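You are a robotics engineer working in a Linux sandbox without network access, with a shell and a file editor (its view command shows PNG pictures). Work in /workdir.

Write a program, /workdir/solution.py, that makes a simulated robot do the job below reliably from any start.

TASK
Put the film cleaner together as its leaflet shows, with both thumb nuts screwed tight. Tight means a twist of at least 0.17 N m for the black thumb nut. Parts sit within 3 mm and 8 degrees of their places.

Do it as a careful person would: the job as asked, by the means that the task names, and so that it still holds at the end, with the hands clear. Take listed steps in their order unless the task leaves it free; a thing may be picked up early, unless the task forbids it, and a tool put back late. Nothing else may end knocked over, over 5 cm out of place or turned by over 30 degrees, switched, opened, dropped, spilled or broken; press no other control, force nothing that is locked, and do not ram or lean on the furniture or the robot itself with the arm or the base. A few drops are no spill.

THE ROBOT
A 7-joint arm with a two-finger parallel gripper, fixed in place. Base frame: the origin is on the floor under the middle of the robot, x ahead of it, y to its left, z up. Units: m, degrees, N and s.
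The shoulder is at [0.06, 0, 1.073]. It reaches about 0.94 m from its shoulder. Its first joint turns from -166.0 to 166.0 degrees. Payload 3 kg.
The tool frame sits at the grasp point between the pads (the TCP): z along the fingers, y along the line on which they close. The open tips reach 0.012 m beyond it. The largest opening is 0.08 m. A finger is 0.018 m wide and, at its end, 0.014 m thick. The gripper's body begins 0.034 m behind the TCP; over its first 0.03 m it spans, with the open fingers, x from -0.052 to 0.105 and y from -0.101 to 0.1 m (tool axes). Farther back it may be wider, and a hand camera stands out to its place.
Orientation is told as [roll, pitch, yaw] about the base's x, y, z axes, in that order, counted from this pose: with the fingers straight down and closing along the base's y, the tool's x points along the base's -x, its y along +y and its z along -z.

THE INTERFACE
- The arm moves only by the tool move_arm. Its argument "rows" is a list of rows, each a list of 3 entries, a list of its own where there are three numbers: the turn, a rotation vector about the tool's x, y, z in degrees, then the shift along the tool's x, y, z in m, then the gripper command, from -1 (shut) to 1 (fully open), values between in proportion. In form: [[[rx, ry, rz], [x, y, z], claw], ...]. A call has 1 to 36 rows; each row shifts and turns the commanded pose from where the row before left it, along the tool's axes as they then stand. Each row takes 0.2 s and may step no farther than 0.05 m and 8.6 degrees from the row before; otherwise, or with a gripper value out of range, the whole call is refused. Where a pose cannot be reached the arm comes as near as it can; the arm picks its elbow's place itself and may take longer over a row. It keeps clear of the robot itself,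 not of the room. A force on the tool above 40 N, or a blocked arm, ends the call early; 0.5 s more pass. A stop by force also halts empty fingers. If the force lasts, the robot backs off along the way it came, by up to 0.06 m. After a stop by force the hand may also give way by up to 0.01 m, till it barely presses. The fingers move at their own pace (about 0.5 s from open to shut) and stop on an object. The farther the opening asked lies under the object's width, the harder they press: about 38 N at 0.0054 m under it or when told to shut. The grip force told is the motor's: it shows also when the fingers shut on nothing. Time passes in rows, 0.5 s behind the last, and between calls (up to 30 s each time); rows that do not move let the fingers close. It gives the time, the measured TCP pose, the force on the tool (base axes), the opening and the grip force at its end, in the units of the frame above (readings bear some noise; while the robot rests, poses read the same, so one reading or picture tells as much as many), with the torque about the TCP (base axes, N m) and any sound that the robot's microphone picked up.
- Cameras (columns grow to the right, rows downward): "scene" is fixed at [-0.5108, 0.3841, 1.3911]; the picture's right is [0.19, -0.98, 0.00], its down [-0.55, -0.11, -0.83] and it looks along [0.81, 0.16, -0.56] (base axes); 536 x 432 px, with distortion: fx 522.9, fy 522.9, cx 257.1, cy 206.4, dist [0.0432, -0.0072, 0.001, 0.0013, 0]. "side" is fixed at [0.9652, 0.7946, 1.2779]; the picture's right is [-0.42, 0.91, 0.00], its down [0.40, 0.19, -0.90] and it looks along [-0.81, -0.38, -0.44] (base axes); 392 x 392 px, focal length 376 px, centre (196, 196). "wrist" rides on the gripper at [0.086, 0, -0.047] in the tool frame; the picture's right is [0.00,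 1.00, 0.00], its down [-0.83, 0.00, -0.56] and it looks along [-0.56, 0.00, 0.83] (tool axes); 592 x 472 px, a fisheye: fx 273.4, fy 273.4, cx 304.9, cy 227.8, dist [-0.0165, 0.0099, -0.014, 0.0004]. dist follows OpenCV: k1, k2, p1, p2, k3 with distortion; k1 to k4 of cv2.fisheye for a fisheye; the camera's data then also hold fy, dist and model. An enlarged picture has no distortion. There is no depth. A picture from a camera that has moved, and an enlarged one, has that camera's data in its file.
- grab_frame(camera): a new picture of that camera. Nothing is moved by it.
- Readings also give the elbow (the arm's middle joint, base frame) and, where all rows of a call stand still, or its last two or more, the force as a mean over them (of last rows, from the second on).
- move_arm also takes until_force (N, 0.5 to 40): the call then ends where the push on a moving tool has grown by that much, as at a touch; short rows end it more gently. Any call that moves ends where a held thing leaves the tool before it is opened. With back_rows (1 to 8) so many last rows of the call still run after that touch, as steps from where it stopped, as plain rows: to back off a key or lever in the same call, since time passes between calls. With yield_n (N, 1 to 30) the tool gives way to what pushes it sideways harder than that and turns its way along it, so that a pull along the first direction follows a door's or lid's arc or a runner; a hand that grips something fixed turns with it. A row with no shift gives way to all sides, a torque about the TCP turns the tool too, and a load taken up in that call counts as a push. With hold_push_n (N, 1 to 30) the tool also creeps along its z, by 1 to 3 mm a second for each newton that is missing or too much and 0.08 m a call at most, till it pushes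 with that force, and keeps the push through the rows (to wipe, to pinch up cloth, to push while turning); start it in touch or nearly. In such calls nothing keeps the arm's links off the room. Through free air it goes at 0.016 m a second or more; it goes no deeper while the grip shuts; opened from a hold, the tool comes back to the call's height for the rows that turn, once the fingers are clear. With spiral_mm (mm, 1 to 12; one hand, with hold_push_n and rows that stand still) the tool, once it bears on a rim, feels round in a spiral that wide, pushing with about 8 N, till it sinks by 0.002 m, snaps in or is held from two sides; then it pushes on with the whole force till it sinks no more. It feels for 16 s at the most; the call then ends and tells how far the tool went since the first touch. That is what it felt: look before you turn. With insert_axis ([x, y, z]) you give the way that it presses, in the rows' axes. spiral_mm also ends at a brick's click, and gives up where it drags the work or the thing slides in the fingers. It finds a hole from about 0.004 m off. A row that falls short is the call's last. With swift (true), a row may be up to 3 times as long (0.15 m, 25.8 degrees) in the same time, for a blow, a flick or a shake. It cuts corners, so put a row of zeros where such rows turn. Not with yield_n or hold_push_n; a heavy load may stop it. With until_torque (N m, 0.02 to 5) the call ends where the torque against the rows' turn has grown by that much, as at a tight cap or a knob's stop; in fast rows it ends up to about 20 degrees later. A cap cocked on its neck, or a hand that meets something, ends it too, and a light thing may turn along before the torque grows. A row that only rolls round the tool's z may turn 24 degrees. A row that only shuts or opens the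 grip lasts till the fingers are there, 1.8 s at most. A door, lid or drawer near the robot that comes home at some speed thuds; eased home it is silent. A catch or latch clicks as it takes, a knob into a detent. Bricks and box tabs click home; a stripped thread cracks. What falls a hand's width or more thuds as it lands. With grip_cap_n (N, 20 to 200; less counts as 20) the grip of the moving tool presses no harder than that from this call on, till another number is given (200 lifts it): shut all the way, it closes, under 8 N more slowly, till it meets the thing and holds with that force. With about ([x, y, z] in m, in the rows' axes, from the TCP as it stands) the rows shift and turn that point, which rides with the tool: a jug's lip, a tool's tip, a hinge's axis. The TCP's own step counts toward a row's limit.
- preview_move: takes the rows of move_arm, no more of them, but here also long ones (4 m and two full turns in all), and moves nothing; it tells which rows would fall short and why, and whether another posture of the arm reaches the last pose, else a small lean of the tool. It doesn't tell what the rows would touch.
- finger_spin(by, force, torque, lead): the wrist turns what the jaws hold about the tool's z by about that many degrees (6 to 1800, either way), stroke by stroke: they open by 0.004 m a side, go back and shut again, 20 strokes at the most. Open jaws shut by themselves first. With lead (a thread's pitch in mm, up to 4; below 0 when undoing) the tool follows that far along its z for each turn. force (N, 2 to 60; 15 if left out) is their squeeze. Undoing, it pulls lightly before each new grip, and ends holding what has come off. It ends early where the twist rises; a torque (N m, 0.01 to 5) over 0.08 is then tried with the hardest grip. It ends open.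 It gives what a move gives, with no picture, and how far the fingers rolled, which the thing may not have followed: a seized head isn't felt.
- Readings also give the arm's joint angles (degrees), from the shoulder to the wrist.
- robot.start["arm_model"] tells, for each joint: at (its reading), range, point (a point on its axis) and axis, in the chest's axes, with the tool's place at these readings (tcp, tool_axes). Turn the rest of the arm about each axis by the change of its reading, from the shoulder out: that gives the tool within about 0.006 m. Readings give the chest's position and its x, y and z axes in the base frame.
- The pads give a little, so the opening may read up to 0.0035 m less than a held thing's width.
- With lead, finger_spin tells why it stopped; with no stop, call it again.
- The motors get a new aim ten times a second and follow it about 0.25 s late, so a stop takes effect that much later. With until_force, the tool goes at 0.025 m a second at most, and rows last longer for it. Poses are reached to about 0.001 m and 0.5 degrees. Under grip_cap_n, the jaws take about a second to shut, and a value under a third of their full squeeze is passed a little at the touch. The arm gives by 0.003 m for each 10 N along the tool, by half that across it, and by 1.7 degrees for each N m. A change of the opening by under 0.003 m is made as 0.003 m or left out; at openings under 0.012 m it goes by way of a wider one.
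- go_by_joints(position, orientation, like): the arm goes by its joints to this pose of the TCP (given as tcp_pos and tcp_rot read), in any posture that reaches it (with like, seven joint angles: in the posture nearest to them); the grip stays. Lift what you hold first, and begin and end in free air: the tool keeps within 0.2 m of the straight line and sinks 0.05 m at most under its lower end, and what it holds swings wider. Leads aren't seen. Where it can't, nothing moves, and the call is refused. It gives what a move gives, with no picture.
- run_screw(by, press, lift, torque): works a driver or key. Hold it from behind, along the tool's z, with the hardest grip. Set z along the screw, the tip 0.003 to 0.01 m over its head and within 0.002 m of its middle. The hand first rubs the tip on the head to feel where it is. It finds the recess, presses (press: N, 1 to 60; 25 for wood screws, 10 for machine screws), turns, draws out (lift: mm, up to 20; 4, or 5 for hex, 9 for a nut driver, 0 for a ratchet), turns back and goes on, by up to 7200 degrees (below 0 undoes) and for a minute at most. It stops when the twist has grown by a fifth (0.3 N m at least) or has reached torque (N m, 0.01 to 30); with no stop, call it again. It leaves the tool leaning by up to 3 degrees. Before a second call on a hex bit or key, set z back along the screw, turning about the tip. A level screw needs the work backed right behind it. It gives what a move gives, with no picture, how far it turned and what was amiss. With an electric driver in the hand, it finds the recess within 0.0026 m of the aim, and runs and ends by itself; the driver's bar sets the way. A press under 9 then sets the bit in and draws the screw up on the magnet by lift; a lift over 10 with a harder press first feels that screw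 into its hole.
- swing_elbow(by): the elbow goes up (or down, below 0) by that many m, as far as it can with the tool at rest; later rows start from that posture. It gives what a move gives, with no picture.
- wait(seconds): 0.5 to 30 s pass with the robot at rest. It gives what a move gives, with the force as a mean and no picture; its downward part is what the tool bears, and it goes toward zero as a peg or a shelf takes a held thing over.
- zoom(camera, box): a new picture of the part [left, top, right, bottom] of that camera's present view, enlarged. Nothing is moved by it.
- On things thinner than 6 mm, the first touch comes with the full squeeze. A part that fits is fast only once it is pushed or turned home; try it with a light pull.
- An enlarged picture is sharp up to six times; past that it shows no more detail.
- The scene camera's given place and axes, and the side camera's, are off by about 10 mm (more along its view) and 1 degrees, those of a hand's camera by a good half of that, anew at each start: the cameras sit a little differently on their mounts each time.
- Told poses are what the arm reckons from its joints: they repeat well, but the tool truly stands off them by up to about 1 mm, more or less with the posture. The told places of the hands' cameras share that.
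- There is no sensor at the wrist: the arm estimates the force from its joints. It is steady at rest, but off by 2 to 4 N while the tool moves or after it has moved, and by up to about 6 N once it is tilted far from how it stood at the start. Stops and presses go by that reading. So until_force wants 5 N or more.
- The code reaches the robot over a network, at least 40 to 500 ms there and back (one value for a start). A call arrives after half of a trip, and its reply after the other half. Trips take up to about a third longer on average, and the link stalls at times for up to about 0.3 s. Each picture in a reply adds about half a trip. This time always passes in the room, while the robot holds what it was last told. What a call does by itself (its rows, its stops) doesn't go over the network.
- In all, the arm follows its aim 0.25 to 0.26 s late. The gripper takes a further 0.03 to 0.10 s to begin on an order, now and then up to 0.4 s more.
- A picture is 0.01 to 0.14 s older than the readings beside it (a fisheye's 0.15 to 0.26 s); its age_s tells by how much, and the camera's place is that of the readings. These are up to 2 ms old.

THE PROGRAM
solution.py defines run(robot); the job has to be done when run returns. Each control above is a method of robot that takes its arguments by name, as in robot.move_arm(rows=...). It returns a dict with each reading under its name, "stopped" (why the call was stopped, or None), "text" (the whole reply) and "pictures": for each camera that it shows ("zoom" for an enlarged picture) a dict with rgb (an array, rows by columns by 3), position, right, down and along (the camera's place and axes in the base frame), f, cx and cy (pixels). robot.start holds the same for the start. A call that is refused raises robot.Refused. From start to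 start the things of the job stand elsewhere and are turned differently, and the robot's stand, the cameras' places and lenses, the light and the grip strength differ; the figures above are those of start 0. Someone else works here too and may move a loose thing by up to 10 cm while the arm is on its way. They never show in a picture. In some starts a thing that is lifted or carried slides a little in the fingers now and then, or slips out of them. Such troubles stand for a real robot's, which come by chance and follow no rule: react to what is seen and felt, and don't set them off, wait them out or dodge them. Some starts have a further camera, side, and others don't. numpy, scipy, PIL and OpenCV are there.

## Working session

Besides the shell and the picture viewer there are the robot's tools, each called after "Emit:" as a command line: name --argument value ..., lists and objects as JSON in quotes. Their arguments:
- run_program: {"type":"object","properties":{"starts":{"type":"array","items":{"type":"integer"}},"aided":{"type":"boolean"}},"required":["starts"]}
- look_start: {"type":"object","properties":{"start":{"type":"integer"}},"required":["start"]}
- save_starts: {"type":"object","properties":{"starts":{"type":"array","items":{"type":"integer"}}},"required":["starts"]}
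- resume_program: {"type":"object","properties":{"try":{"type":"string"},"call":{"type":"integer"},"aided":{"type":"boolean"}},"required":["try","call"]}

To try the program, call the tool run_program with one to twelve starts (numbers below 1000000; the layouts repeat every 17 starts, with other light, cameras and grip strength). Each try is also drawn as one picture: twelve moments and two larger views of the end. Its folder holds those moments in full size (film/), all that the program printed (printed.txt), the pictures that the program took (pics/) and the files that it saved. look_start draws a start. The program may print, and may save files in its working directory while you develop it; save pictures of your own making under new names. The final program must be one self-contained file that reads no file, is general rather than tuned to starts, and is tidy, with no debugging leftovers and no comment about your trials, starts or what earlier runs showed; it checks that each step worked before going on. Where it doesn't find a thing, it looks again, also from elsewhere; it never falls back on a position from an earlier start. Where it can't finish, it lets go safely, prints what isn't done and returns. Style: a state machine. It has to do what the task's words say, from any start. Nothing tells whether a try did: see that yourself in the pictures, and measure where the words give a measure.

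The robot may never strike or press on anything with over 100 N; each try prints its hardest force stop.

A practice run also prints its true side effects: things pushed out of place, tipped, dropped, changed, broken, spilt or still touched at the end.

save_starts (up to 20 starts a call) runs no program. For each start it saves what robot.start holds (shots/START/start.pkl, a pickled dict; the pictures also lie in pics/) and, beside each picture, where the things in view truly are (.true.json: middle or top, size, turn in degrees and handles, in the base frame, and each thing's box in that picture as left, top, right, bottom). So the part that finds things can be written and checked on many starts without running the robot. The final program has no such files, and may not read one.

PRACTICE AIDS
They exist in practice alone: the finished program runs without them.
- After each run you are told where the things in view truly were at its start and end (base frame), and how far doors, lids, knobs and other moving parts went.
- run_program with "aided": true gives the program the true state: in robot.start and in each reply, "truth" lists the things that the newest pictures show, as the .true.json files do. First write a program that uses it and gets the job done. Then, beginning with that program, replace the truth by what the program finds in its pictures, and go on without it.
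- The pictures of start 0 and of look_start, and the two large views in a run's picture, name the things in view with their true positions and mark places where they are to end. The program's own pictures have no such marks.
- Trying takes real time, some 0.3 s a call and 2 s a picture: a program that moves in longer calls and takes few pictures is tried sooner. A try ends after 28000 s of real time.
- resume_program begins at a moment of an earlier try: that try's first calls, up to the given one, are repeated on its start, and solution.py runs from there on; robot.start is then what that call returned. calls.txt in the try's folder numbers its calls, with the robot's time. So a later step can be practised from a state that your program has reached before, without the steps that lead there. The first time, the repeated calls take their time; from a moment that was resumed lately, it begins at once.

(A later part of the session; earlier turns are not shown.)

```bash
cd /workdir && cat src/f_plan.py
```

```text
# ---------------------------------------------------------------- planning

# The hold is the tool's pose in the part's frame; the gap is the opening to come and go with.
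Grasp = namedtuple("Grasp", "cost hold width gap")
# Where a held part is let go, and from how far above it is lowered.
Placing = namedtuple("Placing", "cost pose entry")
# A part to pick up, either to seat it or to lay it elsewhere, or else to shove along a vector.
Task = namedtuple("Task", "cost part grasp seats shove", defaults=[None])

STEEPEST = 60
FIRST_LOOK, LAST_LOOK = 0.10, 0.045
RELEASE_PLAY, SHOVE_RUN_UP = 0.008, 0.004
HANDY = np.array([-0.03, -0.13, 0.0])


def raised(pose, height):
    return shift(z=height) @ pose


def backed(tool, length):
    return tool @ shift(z=-length)


def planned_hand(gap):
    return hand_shape(round(gap, 3), 0.002)


@functools.cache
def feelers(width):
    """A few points just inside the lower part of the hand, for a quick first test of grasps."""
    skins = [Shape([solid], 0.006).skin for solid in planned_hand(width + 0.005).solids]
    points = np.vstack([skin - 0.003 * np.sign(skin - skin.mean(axis=0)) for skin in skins])
    return points[points[:, 2] > -0.07]


def rest_of(part):
    return max(part.kind.rests, key=lambda rest: rest.pose[2, :3] @ part.pose[2, :3])


def rank_of(part):
    return rest_of(part).rank


def at_rest(part, top):
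    """A part as it will lie when it has been let go on the bench."""
    if part.kind in ROLLS:
        return part
    pose = turning(part.pose[:3, :3] @ rest_of(part).pose[2, :3], Z) @ part.pose
    pose[:3, 3] = *part.pose[:2, 3], top - np.min(part.kind.shape.corners @ pose[2, :3])
    return Part(part.kind, pose)


def fits(width, gap):
    """Whether shut jaws with this gap may be holding a thing of this width."""
    return -0.0045 < gap - width < 0.002


def squared(kind, grasp, gap):
    """The grasp that results when a part that was taken askew turns between the pads till it fits."""
    closing = grasp.hold[:3, 1]
    pinch = min(kind.pinches, key=lambda option: 500 * abs(gap + 0.0015 - option.width)
                + option.cost - 5 * abs(option.axis @ closing))
    hold = turning(closing, pinch.axis * np.sign(pinch.axis @ closing)) @ grasp.hold
    hold[:3, 3] = grasp.hold[:3, 3]
    return grasp._replace(hold=hold, width=pinch.width)


@functools.cache
def drafts(kind):
    """Every hold on a kind of part that is worth trying, with its width and its cost."""
    pitches = np.arange(-180, 180, 6 if kind not in SMALL else 3)
    swings = np.array([turn(Y, pitch) @ shift(z=-PAD_MIDDLE) for pitch in pitches])
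    holds = []
    for pinch, sign in itertools.product(kind.pinches, (1, -1)):
        base = shift(*pinch.spot)
        forward = unit(np.cross(X if abs(pinch.axis[2]) > 0.9 else np.cross(pinch.axis, Z), -pinch.axis))
        base[:3, :3] = np.c_[np.cross(sign * pinch.axis, forward), sign * pinch.axis, forward]
        holds.append(base @ swings)
    each = [(round(pinch.width, 3), pinch.cost) for pinch in kind.pinches]
    widths, costs = np.repeat(each, 2 * len(pitches), axis=0).T
    return np.vstack(holds), widths, costs + 0.3 * np.tile(pitches % 90 != 0, 2 * len(kind.pinches))


def lowest(ups, holds, widths):
    """How far the hand reaches down from a part's middle, given the way up in the part's axes."""
    in_tool = np.einsum("nij,ni->nj", holds[:, :3, :3], ups)
    lows = np.sum(ups * holds[:, :3, 3], axis=1)
    for width in np.unique(widths):
        lows[widths == width] += (in_tool[widths == width] @ planned_hand(width + 0.005).hull.T).min(axis=1)
    return lows


def seatable(kind, holds):
    """Which holds are fit to seat a part with: the camera must see it, and the fingers have room."""
    across, closing, forward, spot = np.moveaxis(holds[:, :3], 2, 0)
    if kind is NUT:
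        return (forward[:, 2] < -0.997) & (np.hypot(*spot[:, :2].T) < 0.004)
    if kind is BLOCK:
        return (np.abs(closing[:, 1]) > 0.99) & (forward[:, 2] < -0.45) & (spot[:, 2] > 0.009)
    in_sight = (spot[:, 0] + 0.092 * across[:, 0]) * np.sign(across[:, 0]) > kind.shape.solids[0].corners[:, 0].max()
    if kind in ROLLS:
        return in_sight & (np.abs(forward[:, 0]) < 0.6)
    return in_sight & (forward[:, 2] < -0.7) & (np.abs(closing[:, 1]) > 0.98)


def layings(kind, holds, widths, worst_rank):
    """For each hold, the cost of laying the part on the bench, and the way up in the part's axes."""
    costs, ups = np.full(len(holds), np.inf), np.zeros((len(holds), 3))
    axes = holds[:, :3, 1] if kind in SMALL else np.tile(X, (len(holds), 1))
    for rest in kind.rests:
        if rest.rank > worst_rank:
            continue
        for swing in np.unique(np.linspace(-1, 1, 9) * rest.slack):
            up = Rotation.from_rotvec(np.radians(swing) * axes).apply(rest.pose[2, :3])
            tilt = np.degrees(np.arccos(np.clip(-np.sum(up * holds[:, :3, 2], axis=1), -1, 1)))
            cost = 3 * rest.rank + 0.01 * tilt + 0.05 * abs(swing) * (kind not in ROLLS)
            better = np.flatnonzero((cost < costs) & (tilt <= STEEPEST))
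            ground = (up[better] @ kind.shape.hull.T).min(axis=1)
            better = better[lowest(up[better], holds[better], widths[better]) > ground + 0.001]
            costs[better], ups[better] = cost[better], up[better]
    return costs, ups


class Space:
    """The things on the bench, and the ways for the hand among them."""

    def __init__(self, arm, frame, things):
        self.arm, self.frame, self.top, self.spots = arm, frame, frame[2, 3], {}
        self.points = np.vstack([apply(pose, shape.skin) for shape, pose in things])

    def room(self, shape, pose, most=0.012):
        """The distance between a shape and the nearest thing, up to a limit."""
        local = apply(inverse(pose), self.points)
        for axis in range(3):
            local = local[(local[:, axis] > shape.low[axis] - most)
                          & (local[:, axis] < shape.high[axis] + most)]
        return float(shape.depth(local).min(initial=most)) if len(local) else most

    def height(self, shape, pose):
        return float(apply(pose, shape.hull)[:, 2].min() - self.top)

    def cells(self, points):
        cells = np.clip((points[..., :2] - self.frame[:2, 3]) / 0.003 + 200, 0, 399).astype(int)
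        return cells[..., 0], cells[..., 1]

    def relief(self):
        """The height of the highest thing over each cell of the bench."""
        heights = np.zeros((400, 400))
        np.maximum.at(heights, self.cells(self.points), self.points[:, 2])
        return heights

    def floating(self, part):
        """How far a part is from just touching what is under it."""
        return abs(min(self.height(part.kind.shape, part.pose), self.room(part.kind.shape, part.pose)))

    def hand_room(self, tool, gap, most=0.012):
        hand = planned_hand(gap)
        xs, _, zs = apply(inverse(self.frame) @ tool, hand.hull).T
        return -1.0 if zs.min() < 0.001 or xs.max() > CRATES_X else self.room(hand, tool, most)

    def within_reach(self, tool):
        """Whether the arm gets there with its wrist and forearm clear of everything."""
        joints = self.arm.forearm(tool) if slant(-tool[:3, 2]) <= STEEPEST + 1 else None
        if joints is None:
            return False
        wrist, elbow = joints
        along = np.clip((self.points - wrist) @ unit(elbow - wrist), 0, None)
        apart = np.linalg.norm(self.points - wrist - np.outer(along, unit(elbow - wrist)), axis=1)
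        x, _, z = apply(inverse(self.frame), wrist)
        return apart.min() > 0.095 and z > 0.075 and x < CRATES_X - 0.06

    def lookout(self, eye, target, mount):
        """A pose of the tool that has the camera at or near the eye, facing the target."""
        for pull in np.arange(0.0, 0.13, 0.03):
            spot = eye + pull * unit(self.arm.comfortable(eye)[:3, 3] - eye)
            options = []
            for yaw in range(0, 360, 30):
                tool = downward(np.zeros(3), yaw)
                along, wanted = (tool @ mount)[:3, 2], unit(target - spot)
                off = np.degrees(np.arccos(np.clip(along @ wanted, -1, 1)))
                for tilt in {max(0.0, off - 10), max(0.0, off - 22)}:
                    pose = turn(unit(np.cross(along, wanted)), tilt) @ tool
                    pose[:3, 3] = spot - pose[:3, :3] @ mount[:3, 3]
                    swing = abs(self.arm.split(pose)[1] - self.arm.split(self.arm.pose)[1])
                    if tilt < 35:
                        options.append((off - 0.5 * tilt + 0.08 * swing, pose))
            for _, pose in sorted(options, key=lambda option: option[0]):
                if not self.arm.beyond(pose) and self.hand_room(pose, 0.08, 0.03) >= 0.03 and self.within_reach(pose):
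                    return pose
        return None

    def grasps(self, part, surcharge=0.0, failed=()):
        """The grasps that the hand can get to, roughly the best first."""
        holds, widths, costs = drafts(part.kind)
        up = part.pose[2, :3]
        tilts = np.degrees(np.arccos(np.clip(-holds[:, :3, 2] @ up, -1, 1)))
        costs = costs + 0.02 * tilts
        for tool in failed:
            hold = inverse(part.pose) @ tool
            alike = np.sum(holds[:, :3, :3] * hold[:3, :3], axis=(1, 2)) > 2.95
            costs = costs + 2 * (alike & (np.linalg.norm(holds[:, :3, 3] - hold[:3, 3], axis=1) < 0.013))
        order = np.argsort(costs + surcharge, kind="stable")
        order = order[np.isfinite((costs + surcharge)[order]) & (tilts[order] <= STEEPEST)]
        lows = lowest(np.tile(up, (len(order), 1)), holds[order], widths[order])
        order = order[lows + part.pose[2, 3] - self.top > 0.001]
        for batch in np.array_split(order, len(order) // 300 + 1):
            tools, free = part.pose @ holds[batch], np.zeros(len(batch), bool)
            for width in np.unique(widths[batch]):
                some = widths[batch] == width
                points = feelers(width) @ tools[some, :3, :3].transpose(0, 2, 1) + tools[some, None, :3, 3]
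                free[some] = np.all(points[..., 2] > self.relief[self.cells(points)], axis=1)
            yield from filter(None, (self.grasp(part, holds[k], widths[k], costs[k]) for k in batch[free]))

    def grasp(self, part, hold, width, cost=0.0, need=0.0012):
        """This hold with the best opening for it, if the way in and the way up are clear."""
        tool = part.pose @ hold
        if self.arm.beyond(tool) or self.hand_room(tool, width + 0.005) < need:
            return None
        best = None
        for play, penalty in ((0.016, 0.0), (0.009, 0.3), (0.005, 0.9)):
            room = 1.0
            for back in (0.0, 0.012, 0.025, LAST_LOOK, 0.07, FIRST_LOOK):
                room = min(room, self.hand_room(backed(tool, back), width + play))
                if room < need:
                    break
            else:
                total = cost + penalty + 200 * max(0.0, 0.006 - room)
                if best is None or total < best.cost:
                    best = Grasp(total, hold, width, width + play)
                if room >= 0.006:
                    break
        if best is None or not all(map(self.within_reach, (tool, backed(tool, FIRST_LOOK), raised(tool, 0.04)))):
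            return None
        lifts = (self.hand_room(raised(tool, up), width) for up in np.arange(0.01, 0.16, 0.012))
        return best if all(room > need for room in lifts) else None

    def seating(self, step, hold, width, near=None):
        """The best way to bring a held part down to its place, keeping near a pose of the tool."""
        kind, gap = step.kind, width + RELEASE_PLAY
        if not seatable(kind, hold[None])[0]:
            return None
        entry = UPRIGHT_TOP + 0.014 - step.pose[2, 3] if kind in ROLLS else 0.024
        best = None
        for symmetry in kind.symmetries:
            seat = self.frame @ step.pose @ symmetry
            tool = seat @ hold
            cost = 0.012 * slant(-tool[:3, 2]) + 0.004 * abs(self.arm.off_centre(tool)) * (1 if kind is NUT else 0.3)
            cost += 0.0 if near is None else 0.05 * angle_between(near, tool)
            if slant(-tool[:3, 2]) > (40 if kind in ROLLS else STEEPEST) or best is not None and cost >= best.cost:
                continue
            drop, least = entry + 0.03, 1.0
            while drop > 0:
                room = self.hand_room(raised(tool, drop), gap, 0.02)
                lower = max(0.0, drop - max(room, 0.003))
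                if self.hand_room(raised(tool, lower), gap) < (0.0025 if kind in ROLLS else 0.0003):
                    break
                drop, least = lower, min(least, room)
            cost += 50 * drop + 100 * max(0.0, 0.005 - least)
            if drop > (max(0.0, entry - 0.024) if kind in ROLLS else 0.003) or best is not None and cost >= best.cost:
                continue
            down = raised(tool, drop)
            leaving = (self.hand_room(backed(down, back), gap) for back in np.arange(0.01, 0.07, 0.01))
            if all(room > 0.0003 for room in leaving) and all(map(self.within_reach, (down, raised(tool, entry)))):
                best = Placing(cost, raised(seat, drop), entry - drop)
        return best

    def free_spots(self, kind):
        """Bare places on the bench, the handiest first."""
        if kind not in self.spots:
            step, rows = (0.06, (-0.13, 0.11)) if kind in SMALL else (0.03, (-0.13, -0.10, 0.11, 0.14))
            spots = list(itertools.product(np.arange(-0.15, 0.37, step), rows))
            spots.sort(key=lambda spot: np.hypot(spot[0] - HANDY[0], 2 * (spot[1] - HANDY[1])))
            size = np.abs(kind.shape.corners[:, :2]).max(axis=0) + (0.03 if kind in SMALL else np.array([0.012, 0.025]))
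            patch = Shape([box(both(size[0]), both(size[1]), (-0.001, 0.2), drawn=False)])
            places = [upright([*spot, 0.0], yaw) for spot in spots for yaw in (90, 270, 0, 180, 45, 135, 225, 315)]
            places = [self.frame @ place for place in places
                      if apply(place, patch.corners)[:, 1].min() > BENCH_FRONT - 0.002]
            self.spots[kind] = [place for place in places if self.room(patch, place) > 0]
        return self.spots[kind]

    def settings_down(self, kind, hold, width, worst_rank):
        """Ways to lay a held part on a bare place, as near to the right way up as may be."""
        (cost,), (up,) = layings(kind, hold[None], np.array([round(width, 3)]), worst_rank)
        return self.bare_places(kind, hold, width, up, cost) if np.isfinite(cost) else iter(())

    def bare_places(self, kind, hold, width, up, cost=0.0):
        """Ways to lay a held part on a bare place with a given direction of it pointing up."""
        lying, hand = raised(turning(up, Z), -np.min(kind.shape.corners @ up)), planned_hand(width + 0.012)
        for spot in self.free_spots(kind):
            tool = spot @ lying @ hold
            path = [raised(tool, height) for height in (0.0, 0.02, 0.05, 0.09)] + [backed(tool, 0.06)]
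            if not self.arm.beyond(tool) and all(self.room(hand, pose) > 0.006 for pose in path) \
                    and self.within_reach(tool) and self.within_reach(path[2]):
                yield Placing(cost, spot @ lying, 0.02)

    def task(self, part, step, failed, worst_rank):
        """The best way to take a part to its seat, if a step is given, or else to a bare place."""
        kind, (holds, widths, _) = part.kind, drafts(part.kind)

        def cheapest(surcharge, placing, seats):
            grasps = itertools.islice(self.grasps(part, surcharge, failed), 40)
            pairs = ((grasp, placing(grasp)) for grasp in grasps)
            tasks = (Task(grasp.cost + placed.cost + 4 * (not seats), part, grasp, seats)
                     for grasp, placed in pairs if placed)
            return min(itertools.islice(tasks, 6), key=lambda task: task.cost, default=None)

        direct = step and cheapest(np.where(seatable(kind, holds), 0, np.inf),
                                   lambda grasp: self.seating(step, grasp.hold, grasp.width), True)
        if direct and direct.cost < 5:
            return direct
        aside = cheapest(layings(kind, holds, widths, worst_rank)[0],
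                         lambda grasp: next(self.settings_down(kind, grasp.hold, grasp.width, worst_rank), None), False)
        return min(filter(None, (direct, aside)), key=lambda task: task.cost, default=None)

    def staging(self, kind, hold, width, step):
        """Where to lay a held part; if a step is given, so that the next grasp brings it nearer to its seat."""
        placings = list(itertools.islice(self.settings_down(kind, hold, width, 9), 40 if step else 1))
        for placing in placings if step else ():
            part = at_rest(Part(kind, placing.pose), self.top)
            if self.task(part, step, (), rank_of(part) - 1):
                return placing
        return next(itertools.chain(placings, self.bare_places(kind, hold, width, -hold[:3, 2])), None)

    def free_way(self, tool, length):
        """Whether the shut fingers can come to a pose along their own axis."""
        return all(self.hand_room(backed(tool, back), 0.0) > 0.001 for back in np.arange(0, length, 0.012)) \
            and self.within_reach(tool) and self.within_reach(backed(tool, length))

    def behind(self, part, spot, direction):
        """Poses in which the shut fingers can be put behind a spot of a part, the most upright first."""
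        hand, body = planned_hand(0.0), apply(part.pose, part.kind.shape.skin)
        leans = [np.eye(4)] + [turn(turn(Z, way)[:3, 0], lean) for lean in (15, 30, 45) for way in range(0, 360, 45)]
        for lean, yaw, depth in itertools.product(leans, range(0, 360, 90), (0.008, 0.005, 0.002)):
            tool = upright(spot, heading(direction)) @ lean @ downward(np.zeros(3), yaw)
            sink = max(spot[2] - depth, self.top + 0.0015) - apply(tool, hand.hull)[:, 2].min()
            tool = tool @ shift(z=sink / tool[2, 2])
            tips = apply(tool, hand.skin)
            tips = tips[tips[:, 2] < body[:, 2].max() + 0.002]
            if len(tips) and np.linalg.norm(tips - tool[:3, 3], axis=1).max() < 0.045:
                tool = shift(*direction * (np.min(body @ direction) - np.max(tips @ direction) - SHOVE_RUN_UP)) @ tool
                if not self.arm.beyond(tool) and self.free_way(tool, FIRST_LOOK):
                    yield tool

    def shoves(self, part, bare, spot, direction, pivot):
        """Shoves of a part at a spot, by their length; the part slides, or swings about a pivot."""
        shape, ends = part.kind.shape, []
        snug = min(0.0, bare.room(shape, raised(part.pose, 0.003))) - 0.002
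        for length in np.arange(0.01, 0.125 if pivot is None else 0.075, 0.01):
            move = shift(*length * direction)
            if pivot is not None:
                move = about(pivot, heading(spot + length * direction - pivot) - heading(spot - pivot))
            if bare.room(shape, raised(move @ part.pose, 0.003)) < snug or \
                    apply(inverse(self.frame) @ move @ part.pose, shape.hull)[:, 1].min() < BENCH_FRONT + 0.03:
                break
            ends.append(move @ part.pose)
        crowded, done = np.cumsum([self.room(shape, raised(end, 0.003)) < -0.001 for end in ends]) > 0, 0
        for tool in self.behind(part, spot, direction) if len(ends) > 1 else ():
            for count, end in enumerate(ends, 1):
                vector = (0.01 * count + SHOVE_RUN_UP) * direction
                if self.hand_room(shift(*vector) @ tool, 0.0) < 0.001:
                    break
                if count > done and count % 2 == 0 and self.free_way(shift(*vector) @ tool, 0.04):
                    done, grasp = count, next(bare.grasps(Part(part.kind, end)), None)
                    cost = grasp.cost + 0.05 * count if grasp else 20 + 30 * distance(end, self.frame @ shift(*HANDY))
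                    cost += 0.03 * slant(-tool[:3, 2]) + 3 * crowded[count - 1]
                    yield Task(cost, part, Grasp(cost, inverse(part.pose) @ tool, 0.0, 0.0), False, vector)
            if done >= len(ends) - 1:
                return

    def shove(self, part, bare, dice):
        """A shove that brings a part to where it can be taken, or at least to a handier place."""
        middle, half = part.pose[:3, 3], part.pose[:3, 0] * part.kind.shape.solids[0].corners[:, 0].max()
        if part.kind in SMALL:
            ways = [(middle, turn(Z, yaw)[:3, 0], None) for yaw in np.arange(0, 360, 45) + heading(self.frame[:3, 0])]
        else:
            along = unit(half * [1, 1, 0])
            ways = [(middle - end * half, end * along, None) for end in (-1, 1)]
            ways += [(middle + 0.8 * end * half, side * np.cross(Z, along), middle - 0.5 * end * half if end else None)
                     for end in (-1, 0, 1) for side in (-1, 1)]
        tasks = (task for way in ways for task in self.shoves(part, bare, *way))
        return min(tasks, key=lambda task: task.cost + dice.uniform(0, 1), default=None)

    def climb(self, pose, level):
        """Waypoints up to a level: straight up as far as the arm can, then towards easier reach."""
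        heights = np.linspace(max(0.0, level - pose[2, 3]), 0.0, 7)
        straight = next((raised(pose, height) for height in heights if self.arm.forearm(raised(pose, height))), pose)
        top = raised(pose, heights[0])
        for _ in range(8):
            if self.arm.forearm(top):
                break
            top = shift(*0.02 * unit((self.arm.comfortable(top[:3, 3]) - top)[:3, 3])) @ top
        return [straight, top]

    def route(self, start, end, gap, load=None):
        """Waypoints that rise from start, cross over everything as low as may be, and sink to end."""
        def apart(a, b):
            return distance(a, b) + 0.002 * angle_between(a, b)

        def lack(pose):
            slack = min(0.012, 0.3 * apart(pose, start), 0.3 * apart(pose, end))
            moving = [(planned_hand(gap), pose)] + ([(load.kind.shape, pose @ load.pose)] if load else [])
            return max(max(slack - self.room(*body), 3 * slack - self.height(*body)) for body in moving)

        routes = []
        for level in self.top + np.array([0.07, 0.11, 0.15, 0.19, 0.22, 0.25, 0.29, 0.33]):
            stops = self.climb(start, level) + self.climb(end, level)[::-1]
            poses = [pose for a, b in itertools.pairwise(stops) for pose in self.arm.between(a, b, 0.012)]
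            worst = max(map(lack, poses))
            if worst <= 0 and all(self.within_reach(pose) for pose in poses[3:-1:4]):
                return stops + [end]
            routes.append((max(worst, 0), stops + [end]))
        return min(routes, key=lambda route: route[0])[1]
```

```bash
cd /workdir && cat src/a_geom.py src/b_models.py
```

```text
"""Assembles the film cleaner: four rolls, two pressure blocks, the bridge and two thumb nuts.

Everything is found with the cameras. Shapes are matched to picture edges, grasps are planned
against a model of the hand and the bench, and a state machine checks every step.
Lengths are in metres, angles in degrees, poses are 4 x 4 matrices.
"""
import contextlib
import enum
import functools
import itertools
from collections import namedtuple

import cv2
import numpy as np
from scipy.spatial import ConvexHull
from scipy.spatial.transform import Rotation

X, Y, Z = np.eye(3)
FINGERS_DOWN = np.diag([-1.0, 1.0, -1.0, 1.0])


# ---------------------------------------------------------------- poses

def shift(x=0.0, y=0.0, z=0.0):
    pose = np.eye(4)
    pose[:3, 3] = x, y, z
    return pose


def turn(axis, degrees):
    pose = np.eye(4)
    pose[:3, :3] = cv2.Rodrigues(np.radians(degrees) * np.asarray(axis, float))[0]
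    return pose


def twist(six):
    """The pose of a shift and a rotation vector (radians)."""
    pose = shift(*six[:3])
    pose[:3, :3] = cv2.Rodrigues(np.asarray(six[3:], float))[0]
    return pose


def inverse(pose):
    back = np.eye(4)
    back[:3, :3] = pose[:3, :3].T
    back[:3, 3] = -pose[:3, :3].T @ pose[:3, 3]
    return back


def apply(pose, points):
    return np.asarray(points, float) @ pose[:3, :3].T + pose[:3, 3]


def unit(vectors):
    vectors = np.asarray(vectors, float)
    return vectors / (np.linalg.norm(vectors, axis=-1, keepdims=True) + 1e-12)


def rotation_between(a, b):
    """The rotation vector (degrees, in a's axes) that turns pose a into pose b."""
    return np.degrees(Rotation.from_matrix(a[:3, :3].T @ b[:3, :3]).as_rotvec())


def angle_between(a, b):
    return float(np.degrees(np.arccos(np.clip((np.sum(a[:3, :3] * b[:3, :3]) - 1) / 2, -1, 1))))


def distance(a, b):
    return float(np.linalg.norm(a[:3, 3] - b[:3, 3]))


def slant(direction):
    """How far a direction is from straight up."""
    return float(np.degrees(np.arccos(np.clip(direction[2], -1, 1))))


def heading(vector):
    return float(np.degrees(np.arctan2(vector[1], vector[0])))


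def wrapped(degrees, period=360.0):
    return (degrees + period / 2) % period - period / 2


def turning(direction, goal):
    """The shortest turn that takes one direction into another."""
    return turn(unit(np.cross(direction + 1e-6 * X, goal)), np.degrees(np.arccos(np.clip(direction @ goal, -1, 1))))


def upright(position, yaw):
    return shift(*position) @ turn(Z, yaw)


def about(point, yaw):
    """A turn about the vertical through a point."""
    return upright(point, yaw) @ shift(*-point)


def downward(position, yaw):
    return upright(position, yaw) @ FINGERS_DOWN


# ---------------------------------------------------------------- shapes

class Solid:
    """A convex body. A hollow one marks a hole's mouth; a steel one lacks its part's colour."""

    def __init__(self, corners, drawn=True, hollow=False, steel=False):
        self.corners = np.asarray(corners, float)
        self.drawn, self.hollow, self.steel = drawn, hollow, steel
        hull = ConvexHull(self.corners)
        _, first, face = np.unique(hull.equations.round(5) + 0.0, axis=0,
                                   return_index=True, return_inverse=True)
        self.planes = hull.equations[first]
        self.triangles = self.corners[hull.simplices]
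        self.edges = []
        for i, neighbours in enumerate(hull.neighbors):
            for k, j in enumerate(neighbours):
                a, b = self.planes[face[i]], self.planes[face[j]]
                if i < j and a[:3] @ b[:3] < 0.9999:
                    self.edges.append((*np.delete(self.triangles[i], k, axis=0), a, b))


def corners(xs, ys, zs):
    return list(itertools.product(xs, ys, zs))


def grid(xs, ys, step, zs):
    return np.stack(np.meshgrid(np.arange(*xs, step), np.arange(*ys, step), zs), -1).reshape(-1, 3)


def both(half):
    return -half, half


def box(xs, ys, zs, drawn=True):
    return Solid(corners(xs, ys, zs), drawn)


def ring(radius, height, sides, centre=(0.0, 0.0)):
    angles = np.arange(sides) * 2 * np.pi / sides
    return np.c_[centre[0] + radius * np.cos(angles), centre[1] + radius * np.sin(angles),
                 np.full(sides, height)]


def post(profile, centre=(0.0, 0.0), sides=24, **looks):
    """A round body about z from (radius, height) pairs."""
    return Solid(np.vstack([ring(r, z, sides, centre) for r, z in profile]), **looks)


def mouth(radius, height, centre=(0.0, 0.0), **looks):
    return post([(radius, height - 1e-4), (radius, height + 1e-4)], centre, 16, hollow=True, **looks)


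def rod(profile, sides, steel=False):
    """A round body about x from (radius, x) pairs."""
    return Solid(np.vstack([ring(r, x, sides) for r, x in profile])[:, [2, 0, 1]], steel=steel)


class Shape:
    """Several solids, with points along their edges and all over their skin."""

    def __init__(self, solids, spacing=0.002):
        self.solids, self.spacing = solids, spacing
        self.corners = np.vstack([s.corners for s in solids])
        self.low, self.high = self.corners.min(axis=0), self.corners.max(axis=0)
        self.planes = np.vstack([s.planes for s in solids])
        self.first_plane = np.cumsum([0] + [len(s.planes) for s in solids[:-1]])
        rows = []
        for solid in solids:
            for a, b, left, right in solid.edges if solid.drawn else []:
                count = max(1, round(np.linalg.norm(b - a) / spacing))
                rows += [np.r_[a + (b - a) * (k + 0.5) / count, unit(b - a), left, right,
                               -1 if solid.hollow else 1, solid.steel] for k in range(count)]
        rows = np.reshape(rows, (-1, 16))
        self.points, self.tangents, self.left, self.right, self.sense, self.steel = np.split(
            rows, [3, 6, 10, 14, 15], axis=1)
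        self.sharp = np.sum(self.left[:, :3] * self.right[:, :3], axis=1) < 0.84

    def hull(self):
        return self.corners[ConvexHull(self.corners).vertices]

    def skin(self):
        points = []
        for a, b, c in np.vstack([s.triangles for s in self.solids]):
            n = int(np.linalg.norm([b - a, c - a, c - b], axis=1).max() / self.spacing) + 1
            i, j = np.triu_indices(n + 1)
            points.append(a + np.outer(i / n, b - a) + np.outer(1 - j / n, c - a))
        points = np.vstack(points)
        return points[np.unique(np.round(points / (2 * self.spacing)), axis=0, return_index=True)[1]]

    def hides(self, eye, points, swell=-0.0002):
        """Which points the shape hides from the eye (all in the shape's frame)."""
        rays = points - eye + 1e-12
        near, far = (self.low - swell - eye) / rays, (self.high + swell - eye) / rays
        hit = np.minimum(near, far).max(axis=1, initial=0.0) < np.maximum(near, far).min(axis=1, initial=1.0)
        if hit.any():
            slope = rays[hit] @ self.planes[:, :3].T
            slope[np.abs(slope) < 1e-12] = 1e-12
            crossing = (swell - self.planes[:, :3] @ eye - self.planes[:, 3]) / slope
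            enter = np.maximum.reduceat(np.where(slope < 0, crossing, 0.0), self.first_plane, axis=1)
            leave = np.minimum.reduceat(np.where(slope > 0, crossing, 1.0), self.first_plane, axis=1)
            hit[hit] = np.any(np.maximum(enter, 0.0) < np.minimum(leave, 1.0), axis=1)
        return hit

    def depth(self, points):
        """How far the points lie outside the shape (a lower bound; below zero inside)."""
        heights = points @ self.planes[:, :3].T + self.planes[:, 3]
        return np.maximum.reduceat(heights, self.first_plane, axis=1).min(axis=1)

    def outline(self, eye):
        """Edge points seen from the eye, their tangents, outward normals on the rim, and which are steel."""
        left = self.left[:, :3] @ eye + self.left[:, 3] > 0
        right = self.right[:, :3] @ eye + self.right[:, 3] > 0
        rim = left ^ right
        seen = np.flatnonzero(rim | (self.sharp & left))
        seen = seen[~self.hides(eye, self.points[seen])]
        outward = unit(self.left[seen, :3] + self.right[seen, :3]) * (rim[:, None] * self.sense)[seen]
        return self.points[seen], self.tangents[seen], outward, self.steel[seen, 0] > 0


# ---------------------------------------------------------------- the kit, the bench and the hand

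BENCH_HEIGHT = 0.74
STUD_X, STUD_TOP, PILLAR_TOP = 0.088, 0.148, 0.130
UPRIGHT_X, UPRIGHT_TOP, SLOT_FLOOR, BASE_TOP = 0.062, 0.1155, 0.027, 0.010
THREAD_PITCH, PAD_MIDDLE = 0.001, 0.0027


def frame_shape():
    """The frame, from the bench top under its middle; x runs from upright to upright."""
    solids = [box(both(0.104), both(0.0376), (0.0, BASE_TOP))]
    for end in (-1, 1):
        xs = (end * 0.057, end * 0.067)
        for side in (-1, 1):
            stem = corners(xs, (side * 0.00435, side * 0.024), (BASE_TOP, 0.1125))
            tip = corners((end * 0.059, end * 0.065), (side * 0.00635, side * 0.024), [UPRIGHT_TOP])
            solids.append(Solid(stem + tip))
        centre = (end * STUD_X, 0.0)
        solids += [box(xs, both(0.005), (BASE_TOP, SLOT_FLOOR), drawn=False),
                   post([(0.007, BASE_TOP), (0.007, PILLAR_TOP)], centre),
                   post([(0.003, PILLAR_TOP), (0.003, STUD_TOP - 0.002), (0.002, STUD_TOP)], centre, 16)]
    return Shape(solids)


def roll_shape(radius):
    solids = [rod([(r, end * x) for r, x in ((radius, 0.0492), (radius - 0.0008, 0.050)) for end in (-1, 1)], 28)]
    collar = (0.006, 0.050), (0.006, 0.0548), (0.0048, 0.056)
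    shaft = (0.004, 0.056), (0.004, 0.0712), (0.0032, 0.072)
    for end in (-1, 1):
        solids += [rod([(r, end * x) for r, x in profile], 14, steel=True) for profile in (collar, shaft)]
    return Shape(solids)


@functools.cache
def hand_shape(gap, margin=0.0, camera=True):
    """The gripper with its camera, in the tool frame; all but the fingers swell by the margin."""
    housing = [(0.072, -0.058), (0.090, -0.045), (0.108, -0.064), (0.089, -0.080)]
    boom = [(0.025, -0.099), (0.025, -0.087), (0.082, -0.074), (0.078, -0.062)]
    bodies = [corners(both(0.019), both(0.099), [-0.034]) + corners(both(0.021), both(0.101), [-0.044])
              + corners(both(0.024), (-0.098, 0.103), [-0.104]) + corners(both(0.008), [0.103], [-0.126])
              + corners(both(0.032), both(0.025), (-0.088, -0.100)),
              [*ring(0.046, -0.104, 12), *ring(0.046, -0.190, 12)] + corners(both(0.040), [-0.089], (-0.108, -0.150)),
              corners((-0.052, -0.025), both(0.018), (-0.043, -0.080)),
              [(x, y, z) for x, z in housing for y in both(0.013)],
              [(x, y, z) for x, z in boom for y in both(0.006)]]
    swell = np.array(corners(*[both(margin)] * 3))
    solids = [Solid((np.array(body)[:, None] + swell).reshape(-1, 3), drawn=False)
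              for body in (bodies if camera else bodies[:1])]
    for side in (-1, 1):
        def across(*ys):
            return [side * (gap / 2 + y) for y in ys]
        pad = (corners(both(0.009), across(0.0, 0.0145), (-0.0065, 0.009))
               + corners(both(0.0065), across(0.0, 0.0145), [0.0115]))
        shank = (corners(both(0.009), across(0.008, 0.016), [-0.0065])
                 + corners(both(0.0105), across(0.010, 0.027), (-0.024, -0.036)))
        solids += [Solid(pad, drawn=False), Solid(shank, drawn=False)]
    return Shape(solids)


FRAME = frame_shape()

# Ends of some edges on the finger at +y, with y counted from its pad's face.
FINGER_EDGES = 0.001 * np.array([
    [(8.90, 9.35, 8.56), (8.87, 9.44, -6.50)], [(10.4, 7.99, -6.39), (-6.86, 8.03, -6.31)],
    [(6.31, 2.00, 11.09), (6.36, 9.05, 11.16)], [(8.88, 14.27, 8.35), (9.11, 14.26, -6.93)],
    [(8.85, 16.11, -6.81), (11.16, 25.1, -23.71)], [(-8.77, 1.0, -5.81), (-8.83, 7.71, -5.95)]])

# What is screwed to the bench beside the frame, in the frame's axes: tray, plate, racks.
FITTINGS = Shape([box((0.143, 0.277), (-0.077, 0.108), (0.0, 0.004)),
                  box((0.143, 0.152), (-0.077, 0.108), (0.0, 0.024)),
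                  box((0.268, 0.277), (-0.077, 0.108), (0.0, 0.024)),
                  box((0.310, 0.350), (0.010, 0.100), (0.0, 0.004)),
                  box((-0.257, -0.190), (-0.007, 0.168), (0.0, 0.050)),
                  box((-0.252, -0.221), (-0.165, -0.025), (0.0, 0.026))], 0.003)
BENCH_FRONT, CRATES_X = -0.215, 0.58

# The room that the other work on the bench takes up, in the frame's axes.
NEIGHBOURS = Shape([box((-0.45, -0.27), (-0.17, 0.19), (0.0, 0.06)),
                    Solid(corners((-0.65, -0.215), (0.21, 0.42), [0.0])
                          + corners((-0.65, -0.215), [0.363], [0.265]))], 0.006)

# The leaflet on its stand, from the middle of its lower edge.
LEAFLET_SLOPE, LEAFLET_CARD = np.array([0.0, 0.153, 0.265]), 0.0065
LEAFLET = Shape([Solid(corners(both(0.210), (0.0, 0.193), [0.0])
                       + corners(both(0.210), LEAFLET_SLOPE[1:2], LEAFLET_SLOPE[2:]))], 0.004)
# The back of the bench: the leaflet is sought round here, and the hand keeps off till it is found.
BENCH_BACK = shift(0.08, 0.21)

# A way to pinch a part: the axis along which the jaws close, and the pads' middle on the part.
Pinch = namedtuple("Pinch", "axis width spot cost")
# A way for a part to lie on the bench: how it is turned, a rank that grows with the work of getting
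# it the right way up, how far off it may be set down (degrees), and the yaws that look different.
Rest = namedtuple("Rest", "pose rank slack yaws")
HALF_ROUND, ALL_ROUND = range(0, 180, 12), range(0, 360, 12)


class Kind:
    """One sort of part. The core is a cloud of points within its coloured body."""

    def __init__(self, name, colour, count, shape, pinches, rests, symmetries):
        self.name, self.colour, self.count, self.shape = name, colour, count, shape
        self.pinches, self.rests, self.symmetries = pinches, rests, symmetries
        body = Shape(shape.solids[:1], 0.003)
        middle, half = (body.high + body.low) / 2, (body.high - body.low) / 2
        self.core = middle + (body.skin - middle) * (1 - 0.0025 / half)


def roll_kind(colour, radius):
    places = [(along, 2 * radius) for along in (0.0, 0.012, 0.021, 0.032, 0.043)] + [(0.066, 0.008)]
    pinches = [Pinch(turn(X, lean)[:3, 1], width, along * X + turn(X, lean)[:3, 2] * high,
                     0.02 * abs(lean) + 700 * along ** 2 + 200 * high)
               for lean in (0, -5, 5, -10, 10, -14, 14) for reach, width in places
               for along in {reach, -reach} for high in (0.0, 0.003, 0.0055)]
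    symmetries = [turn(Z, yaw) @ turn(X, lean) for yaw in (0, 180) for lean in range(-60, 61, 5)]
    return Kind(f"{colour} roll", colour, 2, roll_shape(radius), pinches,
                [Rest(np.eye(4), 0, 30, HALF_ROUND)], symmetries)


def small_pinches(shape, yaws, flats, heights):
    """Pinches all round a small part; square ones on its flats are much preferred."""
    pinches = []
    for yaw, lean in itertools.product(yaws, (0, -7, 7, -14, 14)):
        forward, axis, _ = (turn(Z, yaw) @ turn(X, lean))[:3, :3].T
        askew = 1.0 * (yaw % flats != 0) + 0.12 * abs(lean)
        spots = itertools.product([0.0], heights[:2]) if askew else \
            itertools.product((0.0, -0.005, 0.005, -0.009, 0.009), heights)
        pinches += [Pinch(axis, np.ptp(shape.corners @ axis), aside * forward + high * Z,
                          askew + 150 * abs(aside) + 100 * abs(high - heights[0])) for aside, high in spots]
    return pinches + [Pinch(Z, shape.high[2] - shape.low[2], spot, 2.0) for spot in ring(0.004, 0.0, 4)]


def block_kind():
    shape = Shape([box(both(0.0085), both(0.011), (0.0, 0.012)),
                   box((0.0055, 0.0085), both(0.011), (-0.006, 0.0)),
                   box((-0.0085, -0.0055), both(0.011), (-0.006, 0.0)),
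                   box(both(0.004), both(0.004), (-0.012, 0.0))])
    pinches = small_pinches(shape, range(0, 180, 15), 90, (0.010, 0.013, 0.006, 0.002, -0.002))
    rests = [Rest(np.eye(4), 0, 3, HALF_ROUND), Rest(turn(X, 180), 3, 0, HALF_ROUND)]
    for sign, yaws in ((1, ALL_ROUND), (-1, ())):
        rests += [Rest(turn(Y, sign * 90), 1, 20, yaws), Rest(turn(X, sign * 40.6), 1, 0, yaws),
                  Rest(turn(X, sign * 90), 2, 20, yaws)]
    return Kind("pressure block", "red", 2, shape, pinches, rests, [turn(Z, 0), turn(Z, 180)])


def bridge_kind():
    shape = Shape([box(both(0.099), both(0.013), both(0.004))]
                  + [mouth(0.0035, z, (x, 0.0)) for x in both(STUD_X) for z in both(0.004)])
    places = [along for reach in (0.015, 0.03, 0.05, 0.07, 0.091) for along in both(reach)]
    pinches = [Pinch(Y, 0.026, np.array([along, 0.0, high]), 400 * along ** 2 + 200 * (high - 0.006))
               for along in places for high in (0.006, 0.008)]
    pinches += [Pinch(turn(X, lean)[:3, 2], 0.008, np.array([along, aside, 0.0]), 1 + 400 * along ** 2)
                for along in places for aside in both(0.007) for lean in (0, -10, 10)]
    return Kind("bridge", "yellow", 1, shape, pinches, [Rest(np.eye(4), 0, 68, HALF_ROUND)],
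                [turn(Z, 0), turn(Z, 180)])


def nut_kind():
    shape = Shape([post([(0.012, -0.0025), (0.012, 0.0075)], sides=12),
                   post([(0.007, -0.0075), (0.007, -0.0025)], sides=12)]
                  + [mouth(0.0033, z, steel=True) for z in both(0.0075)])
    pinches = small_pinches(shape, range(15, 180, 30), 15, (0.006, 0.009, 0.002, -0.003, -0.006))
    rests = [Rest(np.eye(4), 0, 20, (0, 10, 20)), Rest(turn(X, 180), 3, 0, (0, 10, 20))]
    for yaw in range(15, 360, 30):
        yaws = ALL_ROUND if yaw == 15 else ()
        rests += [Rest(turn(X, 90) @ turn(Z, yaw), 2, 18, yaws), Rest(turn(X, 46) @ turn(Z, yaw), 1, 0, yaws)]
    return Kind("thumb nut", "black", 2, shape, pinches, rests,
                [turn(Z, yaw) for yaw in range(0, 360, 30)])


WHITE_ROLL, BLUE_ROLL = roll_kind("white", 0.013), roll_kind("blue", 0.011)
BLOCK, BRIDGE, NUT = block_kind(), bridge_kind(), nut_kind()
ROLLS, SMALL = (BLUE_ROLL, WHITE_ROLL), (BLOCK, NUT)
KINDS = (*ROLLS, BRIDGE, *SMALL)

Part = namedtuple("Part", "kind pose")

# The leaflet's steps: each part with its place on the frame.
STEPS = [Part(WHITE_ROLL, shift(z=0.031)), Part(BLUE_ROLL, shift(z=0.055)),
         Part(BLUE_ROLL, shift(z=0.077)), Part(WHITE_ROLL, shift(z=0.101)),
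         Part(BLOCK, shift(-UPRIGHT_X, 0.0, 0.117)), Part(BLOCK, shift(UPRIGHT_X, 0.0, 0.117)),
         Part(BRIDGE, shift(z=PILLAR_TOP + 0.004)),
         Part(NUT, shift(-STUD_X, 0.0, 0.1455)), Part(NUT, shift(STUD_X, 0.0, 0.1455))]
```

```bash
cd /workdir && cat src/c_view.py src/d0_fit.py
```

```text
# ---------------------------------------------------------------- pictures

def ramp(values, start, end):
    return np.clip((values - start) / (end - start), 0, 1)


def band(values, a, b, c, d):
    return np.minimum(ramp(values, a, b), ramp(values, d, c))


def told_pose(picture):
    pose = shift(*picture["position"])
    pose[:3, :3] = Rotation.from_matrix(np.c_[picture["right"], picture["down"], picture["along"]]).as_matrix()
    return pose


class View:
    """One picture. For the hand's camera, the carrier is the tool's pose when it was taken."""

    def __init__(self, picture, camera=None, gap=0.0):
        self.f, self.centre = picture["f"], np.array([picture["cx"], picture["cy"]]) - 0.5
        self.lens, self.dist = picture.get("model"), picture.get("dist")
        self.camera, self.gap = camera, gap
        self.carrier = told_pose(picture) @ inverse(camera.told_mount if camera else np.eye(4))
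        self.rgb = cv2.GaussianBlur(picture["rgb"].astype(np.float32), (0, 0), 0.8)
        self.size = np.array(self.rgb.shape[1::-1])
        self.members, self.edge_maps = {}, {}

    @property
    def pose(self):
        return self.carrier @ self.camera.mount if self.camera else self.carrier

    @property
    def eye(self):
        return self.pose[:3, 3]

    def pixels(self, local):
        """Where points given in the camera's axes appear."""
        x, y, z = np.moveaxis(local, -1, 0)
        if self.lens == "fisheye":
            radius = np.hypot(x, y) + 1e-12
            angle = np.arctan2(radius, z)
            scale = angle * np.polyval([*self.dist[::-1], 1], angle ** 2) / radius
            scale = np.where(angle < 1.02, scale, 1e3)
            return np.stack([x * scale, y * scale], -1) * self.f + self.centre
        x, y = x / np.maximum(z, 1e-6), y / np.maximum(z, 1e-6)
        if self.lens is not None:
            k1, k2, p1, p2, k3 = self.dist
            r2 = np.minimum(x * x + y * y, 1.0)
            scale = np.polyval([k3, k2, k1, 1], r2)
            x, y = (x * scale + 2 * p1 * x * y + p2 * (r2 + 2 * x * x),
                    y * scale + 2 * p2 * x * y + p1 * (r2 + 2 * y * y))
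        return np.clip(np.stack([x, y], -1) * self.f + self.centre, -1e4, 1e4)

    def project(self, points):
        return self.pixels(apply(inverse(self.pose), points))

    def covers(self, pixels, margin=2):
        return np.all((pixels > margin) & (pixels < self.size - 1 - margin), axis=-1)

    def sample(self, image, pixels):
        """Values of an image at a table of pixels."""
        return cv2.remap(image, pixels.astype(np.float32), None, cv2.INTER_LINEAR,
                         borderMode=cv2.BORDER_REPLICATE)

    def lookup(self, image, pixels):
        """Values of an image at a list of pixels."""
        columns, rows = np.moveaxis(np.clip(np.round(pixels), 0, self.size - 1).astype(int), -1, 0)
        return image[rows, columns]

    def tones(self):
        """Each pixel's tint and lightness, as logarithms over those of the bare bench."""
        log = np.log(self.rgb + 8)
        light = log.mean(axis=2)
        tint = log - light[..., None]
        if self.camera is None or self.camera.bench is None:
            grey = (np.abs(tint).max(axis=2) < 0.2) & (self.rgb.min(axis=2) > 30)
            return tint - np.median(tint[grey], axis=0), light - np.median(light[grey])
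        tint -= self.camera.bench_tint
        pixels = self.project(self.camera.bench)
        pixels = pixels[self.covers(pixels) & (np.abs(self.lookup(tint, pixels)).max(axis=1) < 0.03)]
        if len(pixels) < 30:
            return tint, light - np.median(light)
        across, down = np.moveaxis(np.indices(self.size).T - self.centre, -1, 0) / self.f
        basis = np.stack([np.ones_like(down), across, down, across ** 2 + down ** 2], -1)
        terms, levels = self.lookup(basis, pixels), self.lookup(light, pixels)
        shading = np.array([np.median(levels), 0.0, 0.0, 0.0])
        for width in (0.3, 0.15, 0.1):
            weighted = terms.T / (1 + ((levels - terms @ shading) / width) ** 2) ** 2 / len(levels)
            shading = np.linalg.solve(weighted @ terms + np.diag([0, 0.005, 0.005, 0.005]), weighted @ levels)
        return tint, light - (basis @ shading).astype(np.float32)

    def member(self, colour):
        """How well each pixel fits a colour, from 0 to 1. Close-ups allow for shade and sheen."""
        if colour not in self.members:
            tint, light = self.tones
            red, green, blue = np.moveaxis(tint, -1, 0)
            warmth = cv2.GaussianBlur(red - blue, (0, 0), 1.0)
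            ease = float(self.lens is None)
            cream = (0.015, 0.045, 0.105, 0.165) if ease else (0.03, 0.055, 0.09, 0.115)
            self.members[colour] = {
                "blue": lambda: ramp(blue - red + 0.3 * ease, 0.5 - 0.1 * ease, 0.8),
                "red": lambda: ramp(red - green + 0.2 * ease, 0.35, 0.7) * ramp(green - blue, 0.7, 0.45),
                "yellow": lambda: ramp(green - blue + 0.2 * ease, 0.35, 0.75) * ramp(red - green, 0.55, 0.4),
                "white": lambda: band(warmth, *cream) * ramp(light + 0.3 * ease, -0.35, -0.05),
                "black": lambda: ramp(light - 0.3 * ease, -0.25, -0.7) * band(warmth, -0.18, -0.1, 0.1, 0.18),
                "paper": lambda: ramp(warmth, 0.02, 0.05) * ramp(light, 0.0, 0.2),
                "slate": lambda: band(blue - red, 0.1, 0.25, 0.6, 0.85) * band(green - red, 0.03, 0.1, 0.4, 0.6),
            }[colour]().astype(np.float32)
        return self.members[colour]

    def edges(self, radius):
        """For each of eight directions, how clear and how near (in pixels) a sharp edge is."""
        if radius not in self.edge_maps:
            level = cv2.GaussianBlur(self.rgb.mean(axis=2), (0, 0), 2) + 30
            down, right = np.gradient(self.rgb, axis=(0, 1))
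            slopes = [np.linalg.norm(right * np.cos(angle) + down * np.sin(angle), axis=2) / level
                      for angle in np.float32(np.arange(8) * np.pi / 8)]
            disc = cv2.getStructuringElement(cv2.MORPH_ELLIPSE, (2 * radius + 1,) * 2)
            clear = [ramp(slopes[k] - 1.5 * slopes[k - 4], 0.015, 0.07) for k in range(8)]
            self.edge_maps[radius] = np.array([cv2.GaussianBlur(cv2.dilate(image, disc), (0, 0), radius)
                                               for image in clear])
        return self.edge_maps[radius]


class Sight:
    """Where a picture would be taken from."""

    def __init__(self, tool, mount, gap):
        self.carrier, self.eye, self.gap = tool, apply(tool, mount[:3, 3]), gap


def hider(things):
    """A test for which points the hand, or one of these things, hides in a view."""
    def hidden(view, points):
        blocked = np.zeros(len(points), bool)
        hand = [(hand_shape(round(view.gap, 3), 0.001, camera=False), view.carrier)]
        for shape, pose in hand + things:
            back = inverse(pose)
            blocked |= shape.hides(apply(back, view.eye), apply(back, points))
        return blocked
    return hidden


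# ---------------------------------------------------------------- matching shapes to edges

class Trace:
    """The edge points of a shape as they should appear in one view."""

    def __init__(self, view, shape, in_camera, hidden=None):
        self.view = view
        points, tangents, outward, steel = shape.outline(inverse(in_camera)[:3, 3])
        local = apply(in_camera, points)
        keep = view.covers(view.pixels(local), 4) & (local[:, 2] > 0.01)
        if hidden is not None and keep.any():
            keep[keep] = ~hidden(view, apply(view.pose, local[keep]))
        self.points, local = points[keep], local[keep]
        self.pixels = view.pixels(local)
        along = view.pixels(apply(in_camera, self.points + 1e-3 * tangents[keep])) - self.pixels
        out = view.pixels(apply(in_camera, self.points + 1e-3 * outward[keep])) - self.pixels
        self.along = unit(along)
        self.normals = self.along[:, ::-1] * [1, -1]
        self.normals *= np.where(np.sum(out * self.normals, axis=1) < 0, -1, 1)[:, None]
        self.rim, self.steel = outward[keep].any(axis=1), steel[keep]
        self.scale = view.f / np.linalg.norm(local, axis=1)
        self.length = np.minimum(np.linalg.norm(along, axis=1) * 1e3 / self.scale, 1.0)

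    def profile(self, image, offsets):
        """The image across each edge point, at these offsets in pixels."""
        across = self.pixels[:, None] + offsets[..., None] * self.normals[:, None]
        return sum(self.view.sample(image, across + k * self.along[:, None]) for k in (-1, 0, 1)) / 3

    def search(self, reach, colour=None):
        """The offset to the likeliest edge within reach, and how clear that edge is (0 to 1)."""
        span = np.maximum(reach * self.scale, 2.0)
        steps = np.linspace(-1.4, 1.4, 29)
        offsets = span[:, None] * steps
        half = np.maximum(0.1 * span, 0.7)[:, None]
        step = self.profile(self.view.rgb, offsets + half) - self.profile(self.view.rgb, offsets - half)
        level = self.profile(self.view.rgb, offsets).mean(axis=(1, 2))[:, None] + 30
        strength = np.linalg.norm(step, axis=2) / level
        if colour is not None and self.view.lens is not None:
            member = self.view.member(colour)
            inside = self.profile(member, offsets - half - 1)
            drop = inside - self.profile(member, offsets + half + 1)
            fitting = np.where(self.rim[:, None], np.clip(2 * drop, 0.05, 1), 0.5 * inside)
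            strength *= np.where(self.steel[:, None], 0.25, fitting)
        middle = strength[:, 1:-1]
        peak = (middle >= strength[:, :-2]) & (middle >= strength[:, 2:])
        best = np.argmax(np.sqrt(middle) * peak * np.exp(-steps[1:-1] ** 2), axis=1) + 1
        rows = np.arange(len(best))
        before, top, after = (strength[rows, best + k] for k in (-1, 0, 1))
        fine = np.clip(0.5 * (before - after) / np.minimum(before - 2 * top + after, -1e-9), -1, 1)
        clear = np.clip((top - 0.02) / 0.08, 0, 1) * peak[rows, best - 1]
        return span * (steps[best] + 0.1 * fine), clear, span


def fit(sightings, spread, reaches, hidden=None, colour=None, start=0.0):
    """Finds the small changes that bring shapes onto the edges in their pictures.

    A sighting is (view, shape, place), where place(changes) is the shape's pose in the camera.
    The spread tells how large each change may be expected to be. Sheen and blur may swell or shrink
    a coloured rim a little. Also returns which share of that rim lies on an edge (of the whole
    outline, if no colour is given), and which share of the rest.
    """
    changes = np.zeros(len(spread)) + start
    soft = colour in ("white", "blue") or sightings[0][0].lens is not None
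    spread = np.r_[spread, 1e-9 if colour is None else 0.0003 if soft else 0.0001]
    for reach in reaches:
        terms = []
        for view, shape, place in sightings:
            trace = Trace(view, shape, place(changes), hidden)
            if len(trace.points) < 5:
                continue
            offset, clear, span = trace.search(reach, colour)
            slopes = [np.sum((view.pixels(apply(place(changes + 1e-5 * e), trace.points))
                              - trace.pixels) * trace.normals, axis=1) / 1e-5 / span
                      for e in np.eye(len(changes))]
            main = (trace.rim & ~trace.steel) | (colour is None)
            swelling = main * trace.scale / span
            terms.append(np.column_stack([offset / span, clear, trace.length, main, *slopes, swelling]))
        if not terms:
            return changes, 0.0, 0.0
        offset, clear, length, main, *slopes = np.vstack(terms).T
        slopes, step = np.array(slopes), np.zeros(len(spread))
        for width in (1.0, 0.6, 0.4, 0.3):
            weighted = slopes * clear * length / (1 + ((offset - step @ slopes) / width) ** 2) ** 2
            step = np.linalg.solve(weighted @ slopes.T + np.diag(spread ** -2.0),
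                                   weighted @ offset - np.r_[changes, 0.0] / spread ** 2)
        changes = changes + step[:-1]
    matched = clear * (np.abs(offset - step @ slopes) < 0.75)
    return changes, *(matched @ share / (share.sum() + 1e-9) for share in (length * main, length * (1 - main)))


def scan(views, shape, pose, hidden, shifts):
    """For each shift of a shape, the share of its outline that then lies near edges."""
    total, length = np.zeros(len(shifts)), 1e-9
    for view in views:
        trace = Trace(view, shape, inverse(view.pose) @ pose, hidden)
        if len(trace.points) < 5:
            continue
        some = slice(None, None, len(trace.points) // 120 + 1)
        pixels = trace.pixels[some, None]
        slopes = (view.project(apply(pose, trace.points[some])[:, None] + 1e-3 * np.eye(3)) - pixels) * 1e3
        spots = np.clip(pixels + 0.5 + shifts @ slopes, 0, view.size - 1).astype(int)
        directions = np.round(np.arctan2(*trace.normals[some, ::-1].T) * 8 / np.pi).astype(int) % 8
        edges = view.edges(max(1, round(0.0006 * view.f / np.linalg.norm(pose[:3, 3] - view.eye))))
        total += trace.length[some] @ edges[directions[:, None], spots[..., 1], spots[..., 0]] * some.step
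        length += trace.length.sum()
    return total / length
```

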